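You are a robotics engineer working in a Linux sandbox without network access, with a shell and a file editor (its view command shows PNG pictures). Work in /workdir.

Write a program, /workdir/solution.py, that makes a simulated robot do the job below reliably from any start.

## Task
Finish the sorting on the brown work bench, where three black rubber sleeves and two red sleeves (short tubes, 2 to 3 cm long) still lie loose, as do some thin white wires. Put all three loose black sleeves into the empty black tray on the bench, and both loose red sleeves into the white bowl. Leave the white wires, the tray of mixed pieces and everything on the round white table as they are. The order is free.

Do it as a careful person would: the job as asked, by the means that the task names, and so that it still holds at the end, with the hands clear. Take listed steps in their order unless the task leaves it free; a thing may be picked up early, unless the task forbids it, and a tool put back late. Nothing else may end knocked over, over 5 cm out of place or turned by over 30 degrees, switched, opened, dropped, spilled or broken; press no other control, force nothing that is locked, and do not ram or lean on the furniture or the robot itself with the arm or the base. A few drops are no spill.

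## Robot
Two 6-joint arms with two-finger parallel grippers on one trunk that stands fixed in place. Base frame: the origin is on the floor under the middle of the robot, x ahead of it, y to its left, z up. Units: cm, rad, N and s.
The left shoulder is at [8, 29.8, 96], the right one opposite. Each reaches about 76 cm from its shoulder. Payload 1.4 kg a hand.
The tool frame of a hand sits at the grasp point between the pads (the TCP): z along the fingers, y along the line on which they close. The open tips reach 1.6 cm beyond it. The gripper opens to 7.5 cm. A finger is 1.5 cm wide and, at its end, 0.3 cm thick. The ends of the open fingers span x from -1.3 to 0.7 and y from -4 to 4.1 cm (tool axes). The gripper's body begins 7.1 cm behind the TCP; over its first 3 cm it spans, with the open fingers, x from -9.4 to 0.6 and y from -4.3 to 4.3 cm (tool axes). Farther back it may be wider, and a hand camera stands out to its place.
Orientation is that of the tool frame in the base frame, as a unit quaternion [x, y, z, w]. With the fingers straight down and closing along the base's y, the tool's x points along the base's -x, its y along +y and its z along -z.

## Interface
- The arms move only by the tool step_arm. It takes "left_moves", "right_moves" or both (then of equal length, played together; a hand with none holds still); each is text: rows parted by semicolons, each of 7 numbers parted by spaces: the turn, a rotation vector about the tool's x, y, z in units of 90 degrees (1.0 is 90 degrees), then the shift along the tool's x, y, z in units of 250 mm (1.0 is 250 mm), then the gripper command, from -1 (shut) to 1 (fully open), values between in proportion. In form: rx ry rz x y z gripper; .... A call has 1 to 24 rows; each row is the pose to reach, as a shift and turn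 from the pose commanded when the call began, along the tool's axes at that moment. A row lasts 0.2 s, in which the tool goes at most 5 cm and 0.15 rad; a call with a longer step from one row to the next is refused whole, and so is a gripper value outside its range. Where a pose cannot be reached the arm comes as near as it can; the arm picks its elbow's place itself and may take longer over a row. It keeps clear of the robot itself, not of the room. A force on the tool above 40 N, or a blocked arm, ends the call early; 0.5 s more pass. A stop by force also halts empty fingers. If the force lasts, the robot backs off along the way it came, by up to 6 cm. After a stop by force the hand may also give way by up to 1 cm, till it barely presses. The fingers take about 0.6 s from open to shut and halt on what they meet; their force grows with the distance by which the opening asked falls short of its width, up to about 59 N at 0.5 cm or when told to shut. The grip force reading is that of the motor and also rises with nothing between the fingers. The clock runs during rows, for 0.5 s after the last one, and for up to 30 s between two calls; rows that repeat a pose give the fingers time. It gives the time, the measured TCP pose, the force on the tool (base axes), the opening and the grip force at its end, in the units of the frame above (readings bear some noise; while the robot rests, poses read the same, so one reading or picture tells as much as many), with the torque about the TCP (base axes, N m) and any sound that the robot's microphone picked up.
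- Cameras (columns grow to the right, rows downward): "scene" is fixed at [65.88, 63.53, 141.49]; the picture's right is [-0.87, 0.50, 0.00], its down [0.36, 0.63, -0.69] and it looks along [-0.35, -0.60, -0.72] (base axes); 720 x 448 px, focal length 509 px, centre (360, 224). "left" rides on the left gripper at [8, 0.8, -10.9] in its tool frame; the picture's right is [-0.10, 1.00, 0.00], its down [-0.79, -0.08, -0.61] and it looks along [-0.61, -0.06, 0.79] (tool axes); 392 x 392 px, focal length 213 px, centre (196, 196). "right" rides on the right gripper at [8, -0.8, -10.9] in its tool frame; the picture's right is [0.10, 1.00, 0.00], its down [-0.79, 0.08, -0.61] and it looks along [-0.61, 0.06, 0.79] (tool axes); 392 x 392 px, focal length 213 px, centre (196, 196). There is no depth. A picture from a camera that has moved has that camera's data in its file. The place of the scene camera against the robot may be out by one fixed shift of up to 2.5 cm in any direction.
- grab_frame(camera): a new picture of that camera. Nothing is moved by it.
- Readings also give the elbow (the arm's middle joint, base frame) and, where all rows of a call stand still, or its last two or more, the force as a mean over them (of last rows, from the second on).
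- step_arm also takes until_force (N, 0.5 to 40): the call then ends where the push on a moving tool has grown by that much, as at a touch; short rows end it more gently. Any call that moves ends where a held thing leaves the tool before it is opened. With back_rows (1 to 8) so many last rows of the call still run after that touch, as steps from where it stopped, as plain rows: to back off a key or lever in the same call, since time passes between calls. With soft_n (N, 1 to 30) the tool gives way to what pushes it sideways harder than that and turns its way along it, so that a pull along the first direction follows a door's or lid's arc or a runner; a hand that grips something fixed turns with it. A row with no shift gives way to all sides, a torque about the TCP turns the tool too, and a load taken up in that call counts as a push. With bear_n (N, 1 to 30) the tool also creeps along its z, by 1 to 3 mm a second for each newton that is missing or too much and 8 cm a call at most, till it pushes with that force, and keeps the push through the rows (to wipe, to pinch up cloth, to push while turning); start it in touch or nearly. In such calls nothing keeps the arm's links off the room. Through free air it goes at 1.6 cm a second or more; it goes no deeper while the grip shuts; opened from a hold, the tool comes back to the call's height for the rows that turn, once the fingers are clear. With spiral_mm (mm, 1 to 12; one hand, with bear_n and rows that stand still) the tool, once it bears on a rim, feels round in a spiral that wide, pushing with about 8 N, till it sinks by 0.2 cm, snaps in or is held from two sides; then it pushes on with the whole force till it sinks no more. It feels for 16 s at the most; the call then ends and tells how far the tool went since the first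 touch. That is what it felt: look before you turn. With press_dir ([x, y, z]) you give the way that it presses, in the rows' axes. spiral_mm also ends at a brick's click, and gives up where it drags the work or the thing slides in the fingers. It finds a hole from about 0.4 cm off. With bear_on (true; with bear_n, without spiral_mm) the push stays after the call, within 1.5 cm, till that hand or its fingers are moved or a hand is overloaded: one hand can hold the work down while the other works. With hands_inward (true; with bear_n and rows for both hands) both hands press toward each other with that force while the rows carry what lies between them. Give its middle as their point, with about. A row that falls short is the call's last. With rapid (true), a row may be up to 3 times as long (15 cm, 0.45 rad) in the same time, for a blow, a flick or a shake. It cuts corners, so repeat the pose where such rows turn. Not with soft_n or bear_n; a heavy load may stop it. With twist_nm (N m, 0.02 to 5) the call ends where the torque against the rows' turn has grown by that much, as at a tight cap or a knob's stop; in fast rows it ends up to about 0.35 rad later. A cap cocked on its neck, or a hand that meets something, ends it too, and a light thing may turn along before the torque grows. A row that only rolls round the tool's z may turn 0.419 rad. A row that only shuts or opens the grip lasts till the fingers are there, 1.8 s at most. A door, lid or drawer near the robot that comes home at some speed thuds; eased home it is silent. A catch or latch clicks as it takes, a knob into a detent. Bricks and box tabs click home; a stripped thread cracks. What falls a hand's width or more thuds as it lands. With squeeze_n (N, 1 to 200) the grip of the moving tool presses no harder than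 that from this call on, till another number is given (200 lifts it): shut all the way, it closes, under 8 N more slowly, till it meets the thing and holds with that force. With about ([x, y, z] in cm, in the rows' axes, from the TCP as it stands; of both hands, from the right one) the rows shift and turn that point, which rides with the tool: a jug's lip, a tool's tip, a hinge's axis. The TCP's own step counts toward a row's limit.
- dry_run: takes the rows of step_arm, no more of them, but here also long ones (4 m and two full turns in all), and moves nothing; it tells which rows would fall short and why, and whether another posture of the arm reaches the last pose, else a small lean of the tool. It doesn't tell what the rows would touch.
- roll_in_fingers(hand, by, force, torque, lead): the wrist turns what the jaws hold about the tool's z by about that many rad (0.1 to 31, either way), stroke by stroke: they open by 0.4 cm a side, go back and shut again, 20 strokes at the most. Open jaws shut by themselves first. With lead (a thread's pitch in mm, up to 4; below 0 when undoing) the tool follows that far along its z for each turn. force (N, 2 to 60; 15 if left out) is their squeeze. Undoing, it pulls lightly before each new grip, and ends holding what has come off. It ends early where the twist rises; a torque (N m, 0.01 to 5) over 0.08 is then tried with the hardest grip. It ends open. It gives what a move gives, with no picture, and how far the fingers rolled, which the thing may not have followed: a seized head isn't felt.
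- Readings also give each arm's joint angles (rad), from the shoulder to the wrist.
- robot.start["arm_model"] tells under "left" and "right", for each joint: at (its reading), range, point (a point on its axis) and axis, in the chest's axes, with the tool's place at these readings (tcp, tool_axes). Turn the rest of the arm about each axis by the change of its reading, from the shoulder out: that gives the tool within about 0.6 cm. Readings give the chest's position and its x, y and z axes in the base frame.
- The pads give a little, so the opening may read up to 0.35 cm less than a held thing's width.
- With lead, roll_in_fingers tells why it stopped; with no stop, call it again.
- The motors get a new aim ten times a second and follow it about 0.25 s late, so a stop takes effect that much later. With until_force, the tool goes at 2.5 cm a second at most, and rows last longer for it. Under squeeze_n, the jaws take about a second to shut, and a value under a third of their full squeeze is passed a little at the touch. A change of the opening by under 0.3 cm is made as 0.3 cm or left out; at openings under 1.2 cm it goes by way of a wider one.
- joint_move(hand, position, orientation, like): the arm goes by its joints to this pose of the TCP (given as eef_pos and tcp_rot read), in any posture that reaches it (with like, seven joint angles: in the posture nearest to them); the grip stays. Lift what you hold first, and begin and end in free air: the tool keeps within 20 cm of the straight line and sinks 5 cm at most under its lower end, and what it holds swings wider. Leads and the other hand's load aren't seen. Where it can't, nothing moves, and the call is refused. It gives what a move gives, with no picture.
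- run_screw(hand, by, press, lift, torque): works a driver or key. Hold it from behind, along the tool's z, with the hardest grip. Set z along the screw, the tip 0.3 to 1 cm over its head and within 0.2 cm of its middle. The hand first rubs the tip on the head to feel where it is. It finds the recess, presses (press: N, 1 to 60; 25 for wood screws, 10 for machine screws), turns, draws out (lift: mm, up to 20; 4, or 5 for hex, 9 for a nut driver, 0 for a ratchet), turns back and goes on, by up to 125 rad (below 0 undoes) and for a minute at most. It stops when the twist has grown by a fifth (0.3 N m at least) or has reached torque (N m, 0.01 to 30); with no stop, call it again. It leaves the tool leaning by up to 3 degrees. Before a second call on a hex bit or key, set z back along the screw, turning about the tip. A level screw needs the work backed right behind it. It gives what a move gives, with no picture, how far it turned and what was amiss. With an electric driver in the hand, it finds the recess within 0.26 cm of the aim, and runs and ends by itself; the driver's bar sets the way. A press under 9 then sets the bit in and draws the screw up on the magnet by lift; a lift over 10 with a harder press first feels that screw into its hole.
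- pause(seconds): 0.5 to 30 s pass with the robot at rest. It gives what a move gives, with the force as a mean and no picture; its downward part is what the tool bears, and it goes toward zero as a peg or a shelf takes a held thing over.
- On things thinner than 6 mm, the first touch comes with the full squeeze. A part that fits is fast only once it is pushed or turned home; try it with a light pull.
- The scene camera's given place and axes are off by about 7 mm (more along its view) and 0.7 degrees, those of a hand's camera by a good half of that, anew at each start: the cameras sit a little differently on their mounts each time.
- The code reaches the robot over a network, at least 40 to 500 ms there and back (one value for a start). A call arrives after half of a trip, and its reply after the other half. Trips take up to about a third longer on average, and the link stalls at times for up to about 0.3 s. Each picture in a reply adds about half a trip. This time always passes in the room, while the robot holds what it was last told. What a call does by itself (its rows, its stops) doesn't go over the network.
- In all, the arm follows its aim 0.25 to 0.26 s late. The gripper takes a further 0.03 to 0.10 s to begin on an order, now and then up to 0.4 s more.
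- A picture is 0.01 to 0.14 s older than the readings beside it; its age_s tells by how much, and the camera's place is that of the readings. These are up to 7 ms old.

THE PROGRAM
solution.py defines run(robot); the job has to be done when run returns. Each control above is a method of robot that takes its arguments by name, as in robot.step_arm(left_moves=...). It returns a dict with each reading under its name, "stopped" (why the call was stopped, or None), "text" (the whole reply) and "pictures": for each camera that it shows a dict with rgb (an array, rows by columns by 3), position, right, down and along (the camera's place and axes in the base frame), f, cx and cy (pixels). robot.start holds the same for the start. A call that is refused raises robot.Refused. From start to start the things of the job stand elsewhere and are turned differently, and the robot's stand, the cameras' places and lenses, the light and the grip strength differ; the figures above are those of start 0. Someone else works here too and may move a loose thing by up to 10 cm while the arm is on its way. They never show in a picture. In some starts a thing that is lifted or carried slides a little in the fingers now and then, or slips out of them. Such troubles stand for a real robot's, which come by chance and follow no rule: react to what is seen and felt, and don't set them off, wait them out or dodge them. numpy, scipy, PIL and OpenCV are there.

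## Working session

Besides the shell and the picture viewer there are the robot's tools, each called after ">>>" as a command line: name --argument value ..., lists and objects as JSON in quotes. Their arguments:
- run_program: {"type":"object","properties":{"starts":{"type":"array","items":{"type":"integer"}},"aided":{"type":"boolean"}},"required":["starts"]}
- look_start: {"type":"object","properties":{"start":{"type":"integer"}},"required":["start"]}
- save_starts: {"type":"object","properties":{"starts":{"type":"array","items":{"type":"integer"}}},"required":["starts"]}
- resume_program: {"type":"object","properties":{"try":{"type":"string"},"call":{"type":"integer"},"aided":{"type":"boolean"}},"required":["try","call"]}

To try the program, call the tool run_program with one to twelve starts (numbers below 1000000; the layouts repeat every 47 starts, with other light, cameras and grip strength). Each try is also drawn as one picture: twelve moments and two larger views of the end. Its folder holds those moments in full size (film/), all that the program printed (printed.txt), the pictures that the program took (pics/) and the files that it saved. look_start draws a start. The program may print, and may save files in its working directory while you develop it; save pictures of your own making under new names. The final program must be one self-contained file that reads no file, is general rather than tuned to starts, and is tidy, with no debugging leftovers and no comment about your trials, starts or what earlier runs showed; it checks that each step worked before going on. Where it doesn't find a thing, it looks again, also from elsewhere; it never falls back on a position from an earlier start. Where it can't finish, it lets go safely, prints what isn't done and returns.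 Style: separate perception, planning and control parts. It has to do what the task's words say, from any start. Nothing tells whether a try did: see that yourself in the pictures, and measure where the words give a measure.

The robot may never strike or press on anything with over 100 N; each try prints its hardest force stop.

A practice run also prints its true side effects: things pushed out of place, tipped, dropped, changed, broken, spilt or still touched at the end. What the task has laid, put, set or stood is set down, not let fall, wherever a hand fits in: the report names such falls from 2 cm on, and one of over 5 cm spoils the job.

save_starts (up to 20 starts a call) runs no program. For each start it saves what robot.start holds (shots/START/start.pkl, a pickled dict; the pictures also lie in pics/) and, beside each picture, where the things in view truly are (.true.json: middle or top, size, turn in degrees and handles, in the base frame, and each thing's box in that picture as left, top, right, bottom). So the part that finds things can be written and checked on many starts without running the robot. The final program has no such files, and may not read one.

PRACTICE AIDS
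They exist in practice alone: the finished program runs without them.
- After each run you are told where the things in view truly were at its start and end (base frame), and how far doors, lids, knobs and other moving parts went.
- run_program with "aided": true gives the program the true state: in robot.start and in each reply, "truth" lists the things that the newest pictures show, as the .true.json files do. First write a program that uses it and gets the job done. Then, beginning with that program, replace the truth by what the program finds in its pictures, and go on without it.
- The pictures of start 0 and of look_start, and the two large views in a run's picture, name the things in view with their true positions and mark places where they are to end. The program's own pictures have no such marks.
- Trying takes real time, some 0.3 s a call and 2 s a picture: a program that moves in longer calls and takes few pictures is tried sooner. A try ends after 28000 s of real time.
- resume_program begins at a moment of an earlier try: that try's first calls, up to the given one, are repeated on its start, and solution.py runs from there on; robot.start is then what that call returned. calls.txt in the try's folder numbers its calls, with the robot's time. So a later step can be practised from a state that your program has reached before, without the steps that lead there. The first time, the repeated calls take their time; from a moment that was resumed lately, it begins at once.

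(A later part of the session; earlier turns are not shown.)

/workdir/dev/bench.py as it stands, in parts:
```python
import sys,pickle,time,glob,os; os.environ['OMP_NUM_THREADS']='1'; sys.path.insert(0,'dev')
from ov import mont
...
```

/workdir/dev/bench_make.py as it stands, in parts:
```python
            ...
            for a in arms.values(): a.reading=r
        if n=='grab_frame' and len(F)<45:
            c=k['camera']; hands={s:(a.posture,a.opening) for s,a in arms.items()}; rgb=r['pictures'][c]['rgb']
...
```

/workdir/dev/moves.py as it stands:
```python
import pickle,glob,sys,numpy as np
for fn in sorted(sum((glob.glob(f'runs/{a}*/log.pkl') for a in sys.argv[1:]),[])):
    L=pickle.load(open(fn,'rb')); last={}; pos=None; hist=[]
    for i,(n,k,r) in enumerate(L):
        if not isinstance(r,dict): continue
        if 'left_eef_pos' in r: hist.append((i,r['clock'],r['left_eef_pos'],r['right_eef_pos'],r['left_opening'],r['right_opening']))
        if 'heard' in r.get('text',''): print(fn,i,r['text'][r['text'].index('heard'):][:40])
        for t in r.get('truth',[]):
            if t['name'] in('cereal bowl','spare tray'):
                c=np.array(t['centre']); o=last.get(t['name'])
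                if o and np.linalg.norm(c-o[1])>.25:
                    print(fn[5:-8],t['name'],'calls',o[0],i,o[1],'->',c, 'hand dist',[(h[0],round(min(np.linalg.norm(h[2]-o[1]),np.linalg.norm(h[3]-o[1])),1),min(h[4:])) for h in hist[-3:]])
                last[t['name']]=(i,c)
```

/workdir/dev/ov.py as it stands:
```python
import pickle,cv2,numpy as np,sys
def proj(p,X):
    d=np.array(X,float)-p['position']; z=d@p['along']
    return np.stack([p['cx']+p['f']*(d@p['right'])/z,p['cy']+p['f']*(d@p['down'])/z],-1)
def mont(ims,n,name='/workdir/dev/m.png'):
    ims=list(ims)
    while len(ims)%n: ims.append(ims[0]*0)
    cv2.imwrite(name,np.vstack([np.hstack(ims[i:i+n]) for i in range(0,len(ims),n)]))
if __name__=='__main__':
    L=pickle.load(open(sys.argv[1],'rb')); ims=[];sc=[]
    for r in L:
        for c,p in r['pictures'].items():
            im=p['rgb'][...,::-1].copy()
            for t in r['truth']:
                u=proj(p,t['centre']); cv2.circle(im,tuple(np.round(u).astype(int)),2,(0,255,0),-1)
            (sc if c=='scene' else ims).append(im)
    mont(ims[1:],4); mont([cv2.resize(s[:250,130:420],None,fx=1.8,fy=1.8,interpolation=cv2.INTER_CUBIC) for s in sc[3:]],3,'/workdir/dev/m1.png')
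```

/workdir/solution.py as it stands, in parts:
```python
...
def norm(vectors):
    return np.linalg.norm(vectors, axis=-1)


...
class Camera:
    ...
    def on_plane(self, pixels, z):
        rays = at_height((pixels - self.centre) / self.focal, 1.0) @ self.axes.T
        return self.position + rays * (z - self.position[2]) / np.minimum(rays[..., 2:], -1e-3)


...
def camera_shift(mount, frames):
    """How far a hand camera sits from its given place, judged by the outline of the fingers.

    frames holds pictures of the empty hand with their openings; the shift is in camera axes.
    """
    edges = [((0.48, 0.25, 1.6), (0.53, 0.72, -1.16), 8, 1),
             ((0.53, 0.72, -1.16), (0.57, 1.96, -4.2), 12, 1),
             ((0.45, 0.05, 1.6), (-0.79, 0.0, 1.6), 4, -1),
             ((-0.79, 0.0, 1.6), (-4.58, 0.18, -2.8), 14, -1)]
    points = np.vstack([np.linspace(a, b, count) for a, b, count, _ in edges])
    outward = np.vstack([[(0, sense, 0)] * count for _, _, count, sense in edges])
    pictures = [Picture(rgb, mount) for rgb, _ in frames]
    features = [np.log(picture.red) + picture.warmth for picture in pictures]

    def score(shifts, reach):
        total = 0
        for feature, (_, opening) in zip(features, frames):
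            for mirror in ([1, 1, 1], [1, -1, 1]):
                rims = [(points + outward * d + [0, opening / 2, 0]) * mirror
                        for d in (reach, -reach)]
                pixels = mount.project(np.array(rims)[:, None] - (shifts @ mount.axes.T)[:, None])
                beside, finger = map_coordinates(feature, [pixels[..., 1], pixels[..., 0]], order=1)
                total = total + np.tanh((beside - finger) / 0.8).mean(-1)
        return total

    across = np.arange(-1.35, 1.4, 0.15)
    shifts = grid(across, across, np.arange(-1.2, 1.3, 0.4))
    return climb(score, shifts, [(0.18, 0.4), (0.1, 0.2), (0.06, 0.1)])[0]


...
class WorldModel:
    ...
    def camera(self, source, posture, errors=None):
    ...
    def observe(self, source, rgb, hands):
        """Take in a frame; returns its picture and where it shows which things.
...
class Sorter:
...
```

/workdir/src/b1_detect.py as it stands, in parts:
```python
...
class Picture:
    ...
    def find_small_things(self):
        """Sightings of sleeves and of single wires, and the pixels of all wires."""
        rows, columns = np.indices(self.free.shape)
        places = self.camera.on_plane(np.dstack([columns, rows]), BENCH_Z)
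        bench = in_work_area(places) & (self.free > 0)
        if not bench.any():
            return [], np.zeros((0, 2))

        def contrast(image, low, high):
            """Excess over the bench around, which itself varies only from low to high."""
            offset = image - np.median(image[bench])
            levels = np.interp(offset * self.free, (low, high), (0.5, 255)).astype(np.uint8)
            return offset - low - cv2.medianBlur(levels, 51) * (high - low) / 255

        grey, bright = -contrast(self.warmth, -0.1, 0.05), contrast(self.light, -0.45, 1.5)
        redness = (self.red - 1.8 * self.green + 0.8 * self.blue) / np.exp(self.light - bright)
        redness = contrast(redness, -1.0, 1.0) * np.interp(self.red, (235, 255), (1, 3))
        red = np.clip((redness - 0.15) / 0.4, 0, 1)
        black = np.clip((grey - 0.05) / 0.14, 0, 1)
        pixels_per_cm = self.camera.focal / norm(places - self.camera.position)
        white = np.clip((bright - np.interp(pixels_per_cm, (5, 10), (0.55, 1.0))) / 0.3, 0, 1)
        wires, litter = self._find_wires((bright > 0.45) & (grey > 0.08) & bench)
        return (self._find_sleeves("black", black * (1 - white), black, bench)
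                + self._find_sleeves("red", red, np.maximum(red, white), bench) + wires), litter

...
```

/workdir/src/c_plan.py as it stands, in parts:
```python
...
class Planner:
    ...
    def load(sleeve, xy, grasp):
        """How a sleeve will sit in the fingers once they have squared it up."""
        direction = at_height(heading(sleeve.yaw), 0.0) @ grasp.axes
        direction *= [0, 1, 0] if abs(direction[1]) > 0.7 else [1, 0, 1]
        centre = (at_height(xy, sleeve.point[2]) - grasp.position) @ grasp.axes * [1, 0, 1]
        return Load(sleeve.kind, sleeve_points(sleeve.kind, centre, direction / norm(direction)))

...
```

```bash
cd /workdir; python3 - <<'EOF'
import pickle,numpy as np
L=pickle.load(open('runs/018_start21/log.pkl','rb'))
for j in list(range(155,190)):
    n,k,r=L[j]
    if n=='grab_frame': continue
    rows=k.get('left_moves','').split(';')
    print(j,n,len(rows),rows[-1],r['left_eef_pos'],r['left_joint angles'],[l for l in r['text'].split('\n') if not l.startswith(('left','right','chest','clock'))])
EOF
python3 dev/moves.py 018 | head -20; grep -v "feel\|ease" runs/018_start26/out.txt | cut -c1-180 | awk '/PICK red/{f=1} f' | head -60; sed -i 's/len(F)<45/len(F)<50/' dev/bench_make.py; (python3 dev/bench_make.py runs/018_start21 runs/018_start22 runs/015_start4[789] & python3 dev/bench_make.py runs/018_start26 runs/015_start5[0123]; wait)
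```

```text
156 step_arm 2  0.00000 0.00000 0.00000 0.00000 0.00000 0.00000 -0.32267 [38.4, 21.49, 83.15] [0.353, 0.429, 0.0, 1.908, 0.75, 1.557, -0.888] []
157 step_arm 5  0.00000 0.00000 0.00000 0.00000 0.00000 0.00000 -0.32267 [38.41, 21.48, 83.15] [0.353, 0.429, 0.0, 1.908, 0.75, 1.557, -0.888] []
158 joint_move 1  [38.41, 21.48, 83.15] [0.353, 0.429, 0.0, 1.908, 0.75, 1.557, -0.888] []
159 step_arm 2  0.00000 0.00000 0.00000 0.00000 0.00000 0.00000 -0.32267 [38.42, 21.48, 83.15] [0.353, 0.429, 0.0, 1.908, 0.75, 1.557, -0.888] []
161 step_arm 2  0.00000 0.00000 0.00000 0.00000 0.00000 0.00000 -0.32267 [38.43, 21.47, 83.15] [0.353, 0.429, 0.0, 1.908, 0.75, 1.557, -0.888] []
163 step_arm 7  -0.00465 0.00430 0.34128 0.01045 0.42406 0.00468 -0.32267 [48.25, 24.84, 83.52] [0.222, 0.63, 0.0, 1.58, 0.866, 1.562, -1.559] []
164 step_arm 2  0.00000 0.00000 0.00000 0.00000 0.00000 0.00000 -0.32267 [48.26, 24.84, 83.53] [0.222, 0.63, 0.0, 1.58, 0.866, 1.562, -1.559] []
166 step_arm 2  0.00000 0.00000 0.00000 0.00000 0.00000 0.00000 -0.32267 [48.27, 24.85, 83.53] [0.222, 0.63, 0.0, 1.578, 0.866, 1.562, -1.559] []
168 step_arm 6  -0.00018 -0.00074 0.04380 0.01184 -0.00820 0.20311 -0.32267 [48.8, 25.09, 80.29] [0.211, 0.686, 0.0, 1.627, 0.756, 1.56, -1.635] []
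169 step_arm 2  0.00000 0.00000 0.00000 0.00000 0.00000 0.00000 -0.32267 [48.79, 25.09, 80.29] [0.211, 0.686, 0.0, 1.627, 0.756, 1.56, -1.635] []
171 step_arm 8  -0.00011 -0.00037 -0.05458 -0.00391 -0.00752 0.00008 -0.32267 [48.78, 25.06, 80.24] [0.215, 0.696, 0.0, 1.613, 0.757, 1.564, -1.56] []
172 step_arm 2  0.00000 0.00000 0.00000 0.00000 0.00000 0.00000 -0.32267 [48.77, 25.06, 80.23] [0.215, 0.696, 0.0, 1.613, 0.759, 1.564, -1.56] []
174 step_arm 8  0.00007 -0.00017 -0.00974 0.00004 0.00096 0.00019 -0.32267 [48.86, 25.07, 80.25] [0.213, 0.7, 0.0, 1.604, 0.761, 1.562, -1.546] []
175 step_arm 2  0.00000 0.00000 0.00000 0.00000 0.00000 0.00000 -0.32267 [48.85, 25.07, 80.25] [0.213, 0.7, 0.0, 1.604, 0.761, 1.562, -1.546] []
177 step_arm 8  0.00007 0.00000 0.00946 -0.00213 0.00053 -0.00028 -0.32267 [48.88, 24.92, 80.19] [0.216, 0.7, 0.0, 1.609, 0.756, 1.562, -1.552] []
178 step_arm 2  0.00000 0.00000 0.00000 0.00000 0.00000 0.00000 -0.32267 [48.86, 24.93, 80.19] [0.216, 0.7, 0.0, 1.609, 0.756, 1.562, -1.552] []
180 step_arm 8  -0.00014 -0.00006 -0.05103 0.00137 -0.00263 0.00036 -0.32267 [48.79, 24.89, 80.18] [0.218, 0.707, 0.0, 1.593, 0.763, 1.562, -1.475] []
181 step_arm 2  0.00000 0.00000 0.00000 0.00000 0.00000 0.00000 -0.32267 [48.78, 24.89, 80.18] [0.218, 0.707, 0.0, 1.593, 0.763, 1.562, -1.475] []
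183 step_arm 8  0.00009 -0.00019 0.04126 0.00324 0.00690 0.00030 -0.32267 [48.91, 25.09, 80.28] [0.213, 0.698, 0.0, 1.606, 0.757, 1.562, -1.538] []
184 step_arm 2  0.00000 0.00000 0.00000 0.00000 0.00000 0.00000 -0.32267 [48.9, 25.09, 80.28] [0.213, 0.698, 0.0, 1.606, 0.757, 1.562, -1.538] []
186 step_arm 2  0.00000 0.00000 0.00000 0.00000 0.00000 0.00000 -0.32267 [48.89, 25.09, 80.26] [0.213, 0.698, 0.0, 1.606, 0.757, 1.562, -1.538] []
187 step_arm 5  0.00000 0.00000 0.00000 0.00000 0.00000 0.00000 -0.32267 [48.88, 25.08, 80.25] [0.213, 0.698, 0.0, 1.606, 0.757, 1.562, -1.538] []
188 step_arm 5  -0.01325 0.00149 -0.00035 -0.00740 0.02446 -0.20251 -0.32267 [48.48, 25.17, 82.57] [0.213, 0.658, 0.0, 1.571, 0.848, 1.564, -1.538] []
189 joint_move 1  [48.6, 25.17, 82.66] [0.213, 0.658, 0.0, 1.567, 0.85, 1.564, -1.538] []
018_start21 cereal bowl calls 167 168 [63.  28.5 75.4] -> [56.8 28.3 75.5] hand dist [(164, np.float64(17.2), 2.23), (166, np.float64(17.2), 2.23), (168, np.float64(15.4), 2.23)]
018_start26 cereal bowl calls 141 142 [57.2 11.8 75.4] -> [66.6 13.5 75.4] hand dist [(139, np.float64(40.2), 2.28), (140, np.float64(40.2), 2.28), (142, np.float64(24.5), 2.58)]
[141 t263] PICK red [33.68  8.4 ] right False
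   grasp right [33.68  8.4 ] cost 0.4 z [-0.14  0.   -0.99] y [0.02 1.   0.  ] 2.5 ERR [-0.02  0.2 ] yaw -2
  [145 t273] look scene tr[ 64.1 -23.8] re[43.3 13.8] re[33.8  8.4] wi[ 42.9 -33.8] wi[38.9  2. ] bo[66.9 13.5]*
  [147 t276] look right re[33.7  8.5]
   grasp right [33.67  8.46] cost 0.1 z [-0.14  0.   -0.99] y [0. 1. 0.] 2.5 ERR [-0.03  0.26] yaw -1
  [151 t282] look right re[33.7  8.4]
   grasp right [33.68  8.41] cost 0.1 z [-0.14 -0.01 -0.99] y [-0.05  1.    0.  ] 2.5 ERR [-0.02  0.21] yaw 2
   touch right True tip height 0.24 off [0.06 0.04] r 47
   pinch 0.72 6.1
   [163 t301] grip 0.65 43.3 TRUE at [33.7, 8.2, 72.4] in tool [-0.26 -0.21  1.45]
   [164 t303] lifted 0.65 TRUE at [33.5, 8.0, 80.8] in tool [-0.12 -0.14  1.6 ] [-0.17  0.    1.32]
  [167 t309] look right 
  [169 t312] look scene tr[ 64.2 -23.6] wi[ 42.8 -33.8] bo[66.9 13.7]*
   [176 t325] down [-0.08 -0.16 -0.59] TRUE at [65.5, 12.8, 77.3] in tool [-0.64  0.33  0.86]
   [177 t327] open TRUE at [66.5, 13.5, 73.2] in tool [2.43 0.3  3.89]
  [180 t331] look right 
    option red [43.39 13.83] left 4.2 1.8
    option red [43.39 13.83] right 4.9 12.0
[180 t331] PICK red [43.39 13.83] left False
   grasp left [43.39 13.83] cost 4.2 z [ 0.45  0.53 -0.72] y [ 0.89 -0.3   0.34] 2.5 ERR [0.09 0.23] yaw -11
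  [186 t349] look scene tr[ 64.1 -23.8] re[43.4 13.7] wi[ 42.9 -33.8] wi[38.9  2. ] bo[66.9 13.6]*
  [188 t352] look left bo[66.4 13.4]
Setback: the sleeve is not where it was
  [193 t359] look left bo[66.6 13.6]
  [195 t362] look scene tr[ 64.1 -23.7] wi[ 42.9 -33.7] wi[38.9  2. ] bo[66.8 13.6] re[43.2 13.9]*
  [198 t368] look left re[43.3 13.7] wi[39.   1.9] bo[66.9 13.6] wi[81.5 25.4]
  [201 t375] look left re[43.3 13.8] wi[38.9  2. ] tr[ 63.9 -23.8] wi[ 52.8 -31.8]*
  [207 t391] look right tr[ 63.9 -23.7] bo[66.7 13.6] bl[31.5 -8.4]* wi[89.8 15.6]*
  [210 t398] look right tr[ 63.8 -23.9] re[43.4 13.8] wi[39.   2.1]
  [212 t401] look scene wi[ 42.9 -33.7] wi[38.9  2. ] re[43.5 13.9] tr[ 64.1 -23.7] bo[66.8 13.6]
    option red [43.34 13.85] left 5.3 1.8
    option red [43.34 13.85] right 5.7 12.5
[212 t401] PICK red [43.34 13.85] left False
   grasp left [43.34 13.85] cost 5.3 z [ 0.22 -0.66 -0.72] y [-0.94  0.06 -0.34] 2.5 ERR [0.04 0.25] yaw 4
  [217 t415] look scene bo[66.8 13.6] re[43.4 13.9] wi[ 42.9 -33.7] wi[38.9  2. ] tr[ 64.2 -23.6]
  [219 t418] look left wi[81.3 25.3] bo[66.7 13.6] wi[38.9  2.1]
Setback: the sleeve is not where it was
  [224 t424] look left wi[38.9  2. ] wi[81.2 25.2] bo[66.8 13.6]
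  [226 t427] look scene wi[38.9  2. ] wi[ 42.9 -33.7] tr[ 64.2 -23.7] bo[66.8 13.6] re[43.4 13.9]*
  [229 t433] look left bo[66.8 13.5] wi[81.6 25.2] re[43.3 13.7]
  [233 t441] look left bo[67.  13.8] mi[71.8 55.7]* wi[82.6 17.2]*
  [238 t453] look right re[43.3 13.9] wi[38.9  2.1] tr[ 63.7 -23.7]
  [241 t457] look right tr[ 64.1 -24. ] wi[ 53.1 -32. ]*
  [243 t459] look scene wi[38.9  2. ] re[43.4 13.9] wi[ 42.9 -33.8] tr[ 64.1 -23.8] bo[66.8 13.6]
    option red [43.37 13.83] left 6.2 1.8
    option red [43.37 13.83] right 6.7 12.5
[243 t459] PICK red [43.37 13.83] left False
   grasp left [43.37 13.83] cost 6.2 z [-0.14  0.01 -0.99] y [0.11 0.99 0.  ] 4.1 ERR [0.07 0.23] yaw 1
  [248 t473] look scene wi[38.9  2. ] re[43.4 13.8] wi[ 42.9 -33.8] tr[ 64.2 -23.8] bo[66.8 13.6]
  [250 t475] look left re[43.2 13.7] wi[38.9  1.8]
   grasp left [43.2 13.7] cost 5.3 z [ 0.  0. -1.] y [0.14 0.99 0.  ] 4.1 ERR [-0.1  0.1] yaw -1
  [253 t480] look left re[43.4 13.8]
   grasp left [43.41 13.79] cost 6.0 z [-0.14  0.01 -0.99] y [0.11 0.99 0.  ] 4.1 ERR [0.11 0.19] yaw 1
   touch left True tip height 0.36 off [ 0.08 -0.  ] r 41
   pinch 2.3 5.9
   [264 t498] grip 2.29 15.0 TRUE at [43.3, 13.7, 72.4] in tool [ 0.05 -0.14  1.56]
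   [265 t500] lifted 2.29 TRUE at [43.0, 13.8, 80.7] in tool [ 0.   -0.14  1.73] [-0.17  0.    1.32]
  [268 t505] look left bo[66.7 13.9]
   [275 t516] down [-0.14  0.05 -0.18] TRUE at [68.2, 13.3, 73.6] in tool [0.1  0.1  1.13]
   [276 t518] open TRUE at [68.2, 13.2, 73.2] in tool [0.58 0.36 1.36]
runs/018_start26 50
runs/018_start21 50
runs/018_start22 42
runs/015_start47 40
runs/015_start50 39
runs/015_start48 40
runs/015_start51 42
runs/015_start49 40
runs/015_start52 39
runs/015_start53 41
```

```bash
cd /workdir; cat > dev/replay.py <<'EOF'
import sys,pickle,os; os.environ['OMP_NUM_THREADS']='1'; sys.path.insert(0,'dev'); sys.path.insert(0,'.')
from solution import *
np.set_printoptions(precision=2,suppress=True,linewidth=200)
def replay(run,upto=10**9,cb=None):
    L=pickle.load(open(f'runs/{run}/log.pkl','rb'))
    class R: start=L[0][2]
    S=Sorter(R); W=S.world
    for i,(n,k,r) in enumerate(L[:upto+1]):
        if not isinstance(r,dict): continue
        if n in('step_arm','joint_move'):
            for a in S.arms.values(): a.reading=r
        if n=='grab_frame':
            c=k['camera']; hands={s:(a.posture,a.opening) for s,a in S.arms.items()}; rgb=r['pictures'][c]['rgb']
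            P,th=W.observe(c,rgb,hands); W.views[-1].i=i
            if cb: cb(S,i,P,th,r)
    return S,L
EOF
python3 - <<'EOF'
import sys; sys.path.insert(0,'dev')
from replay import *
S,L=replay('018_start26',180); W=S.world
for v,px in W.litter:
    p=W.camera(v.source,v.posture).on_plane(px,72.14)
    if len(p):
        d=norm(p[:,:2]-[43.3,13.6])
        if d.min()<5: print(v.i,v.source,(d<5).sum(),px[d<5].mean(0),p[d<5].min(0),p[d<5].max(0))
EOF
python3 - <<'EOF'
import pickle,cv2,numpy as np
ims=[]
for run,ix in (('018_start21',(170,191,264,281)),('018_start26',(188,219,147,151))):
    L=pickle.load(open(f'/workdir/runs/{run}/log.pkl','rb'))
    for i in ix:
        im=cv2.resize(L[i][2]['pictures'][L[i][1]['camera']]['rgb'][...,::-1],(392,392)); cv2.putText(im,run[4:]+' %d'%i,(5,385),0,.7,(0,255,255),2); ims.append(im)
cv2.imwrite('/workdir/dev/m.png',np.vstack([np.hstack(ims[:4]),np.hstack(ims[4:])]))
EOF
```

```text
5 scene 25 [493.8 311.6] [44.83  9.12 72.14] [47.04 16.89 72.14]
```

View /workdir/dev/m.png

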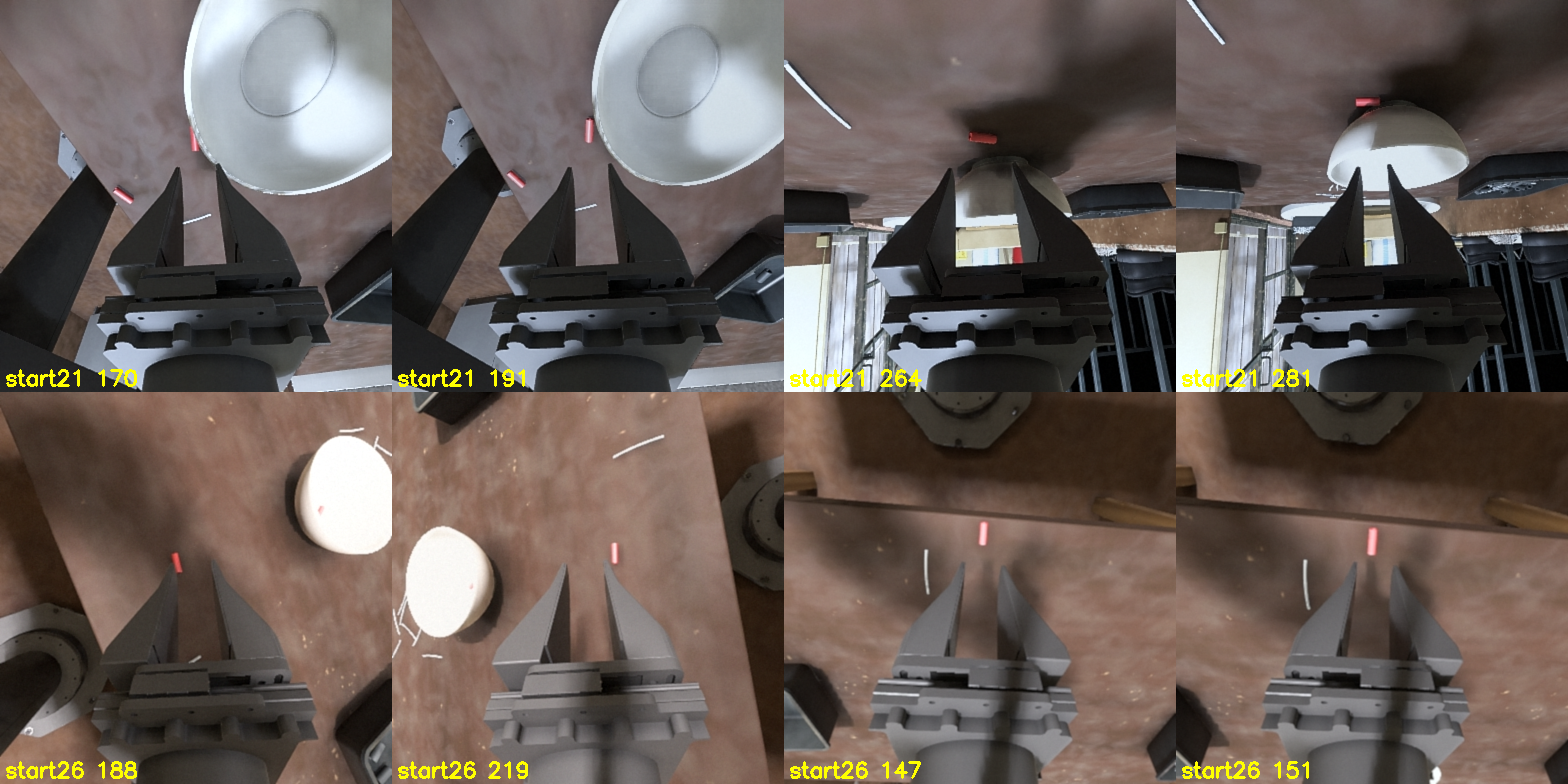

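```bash
cd /workdir; python3 dev/moves.py 013 015 016 2>&1 | grep -v "tray" | cut -c1-200 | head; time python3 dev/bench.py; cp src/b1_detect.py /tmp/b1.py; sed -i 's/np.interp(self.red, (235, 255), (1, 3))/np.interp(self.red, (170, 235), (1, 3))/' src/b1_detect.py; python3 dev/bench.py
```

```text
013_start8 cereal bowl calls 105 106 [64.8 11.6 75.4] -> [71.9 11.2 75.4] hand dist [(103, np.float64(23.0), 2.29), (104, np.float64(23.0), 2.29), (106, np.float64(33.0), 2.78)]
013_start9 cereal bowl calls 131 132 [62.3  1.6 75.4] -> [59.5 -3.  75.4] hand dist [(129, np.float64(31.3), 2.29), (130, np.float64(31.3), 2.29), (132, np.float64(15.1), 2.58)]
hits 1770 shown 1621.0 miss 8 false 64 err pct [0.19 0.35 0.56] >0.7: 3 yaw [ 1.4  5.7 13.4] score [0.63 0.72 0.83]
   thr: black lost, red lost, false front, false on bench [(0.55, 0, 0, 61, 3), (0.6, 0, 2, 61, 3), (0.65, 3, 11, 22, 3), (0.7, 9, 57, 11, 3)]
hits 1775 shown 1624.0 miss 5 false 65 err pct [0.19 0.35 0.58] >0.7: 5 yaw [ 1.3  5.9 13.4] score [0.66 0.73 0.84]
   thr: black lost, red lost, false front, false on bench [(0.55, 0, 0, 61, 4), (0.6, 0, 1, 61, 4), (0.65, 3, 6, 22, 3), (0.7, 9, 47, 11, 3)]
real	1m32.171s
user	2m35.009s
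sys	0m6.190s
```

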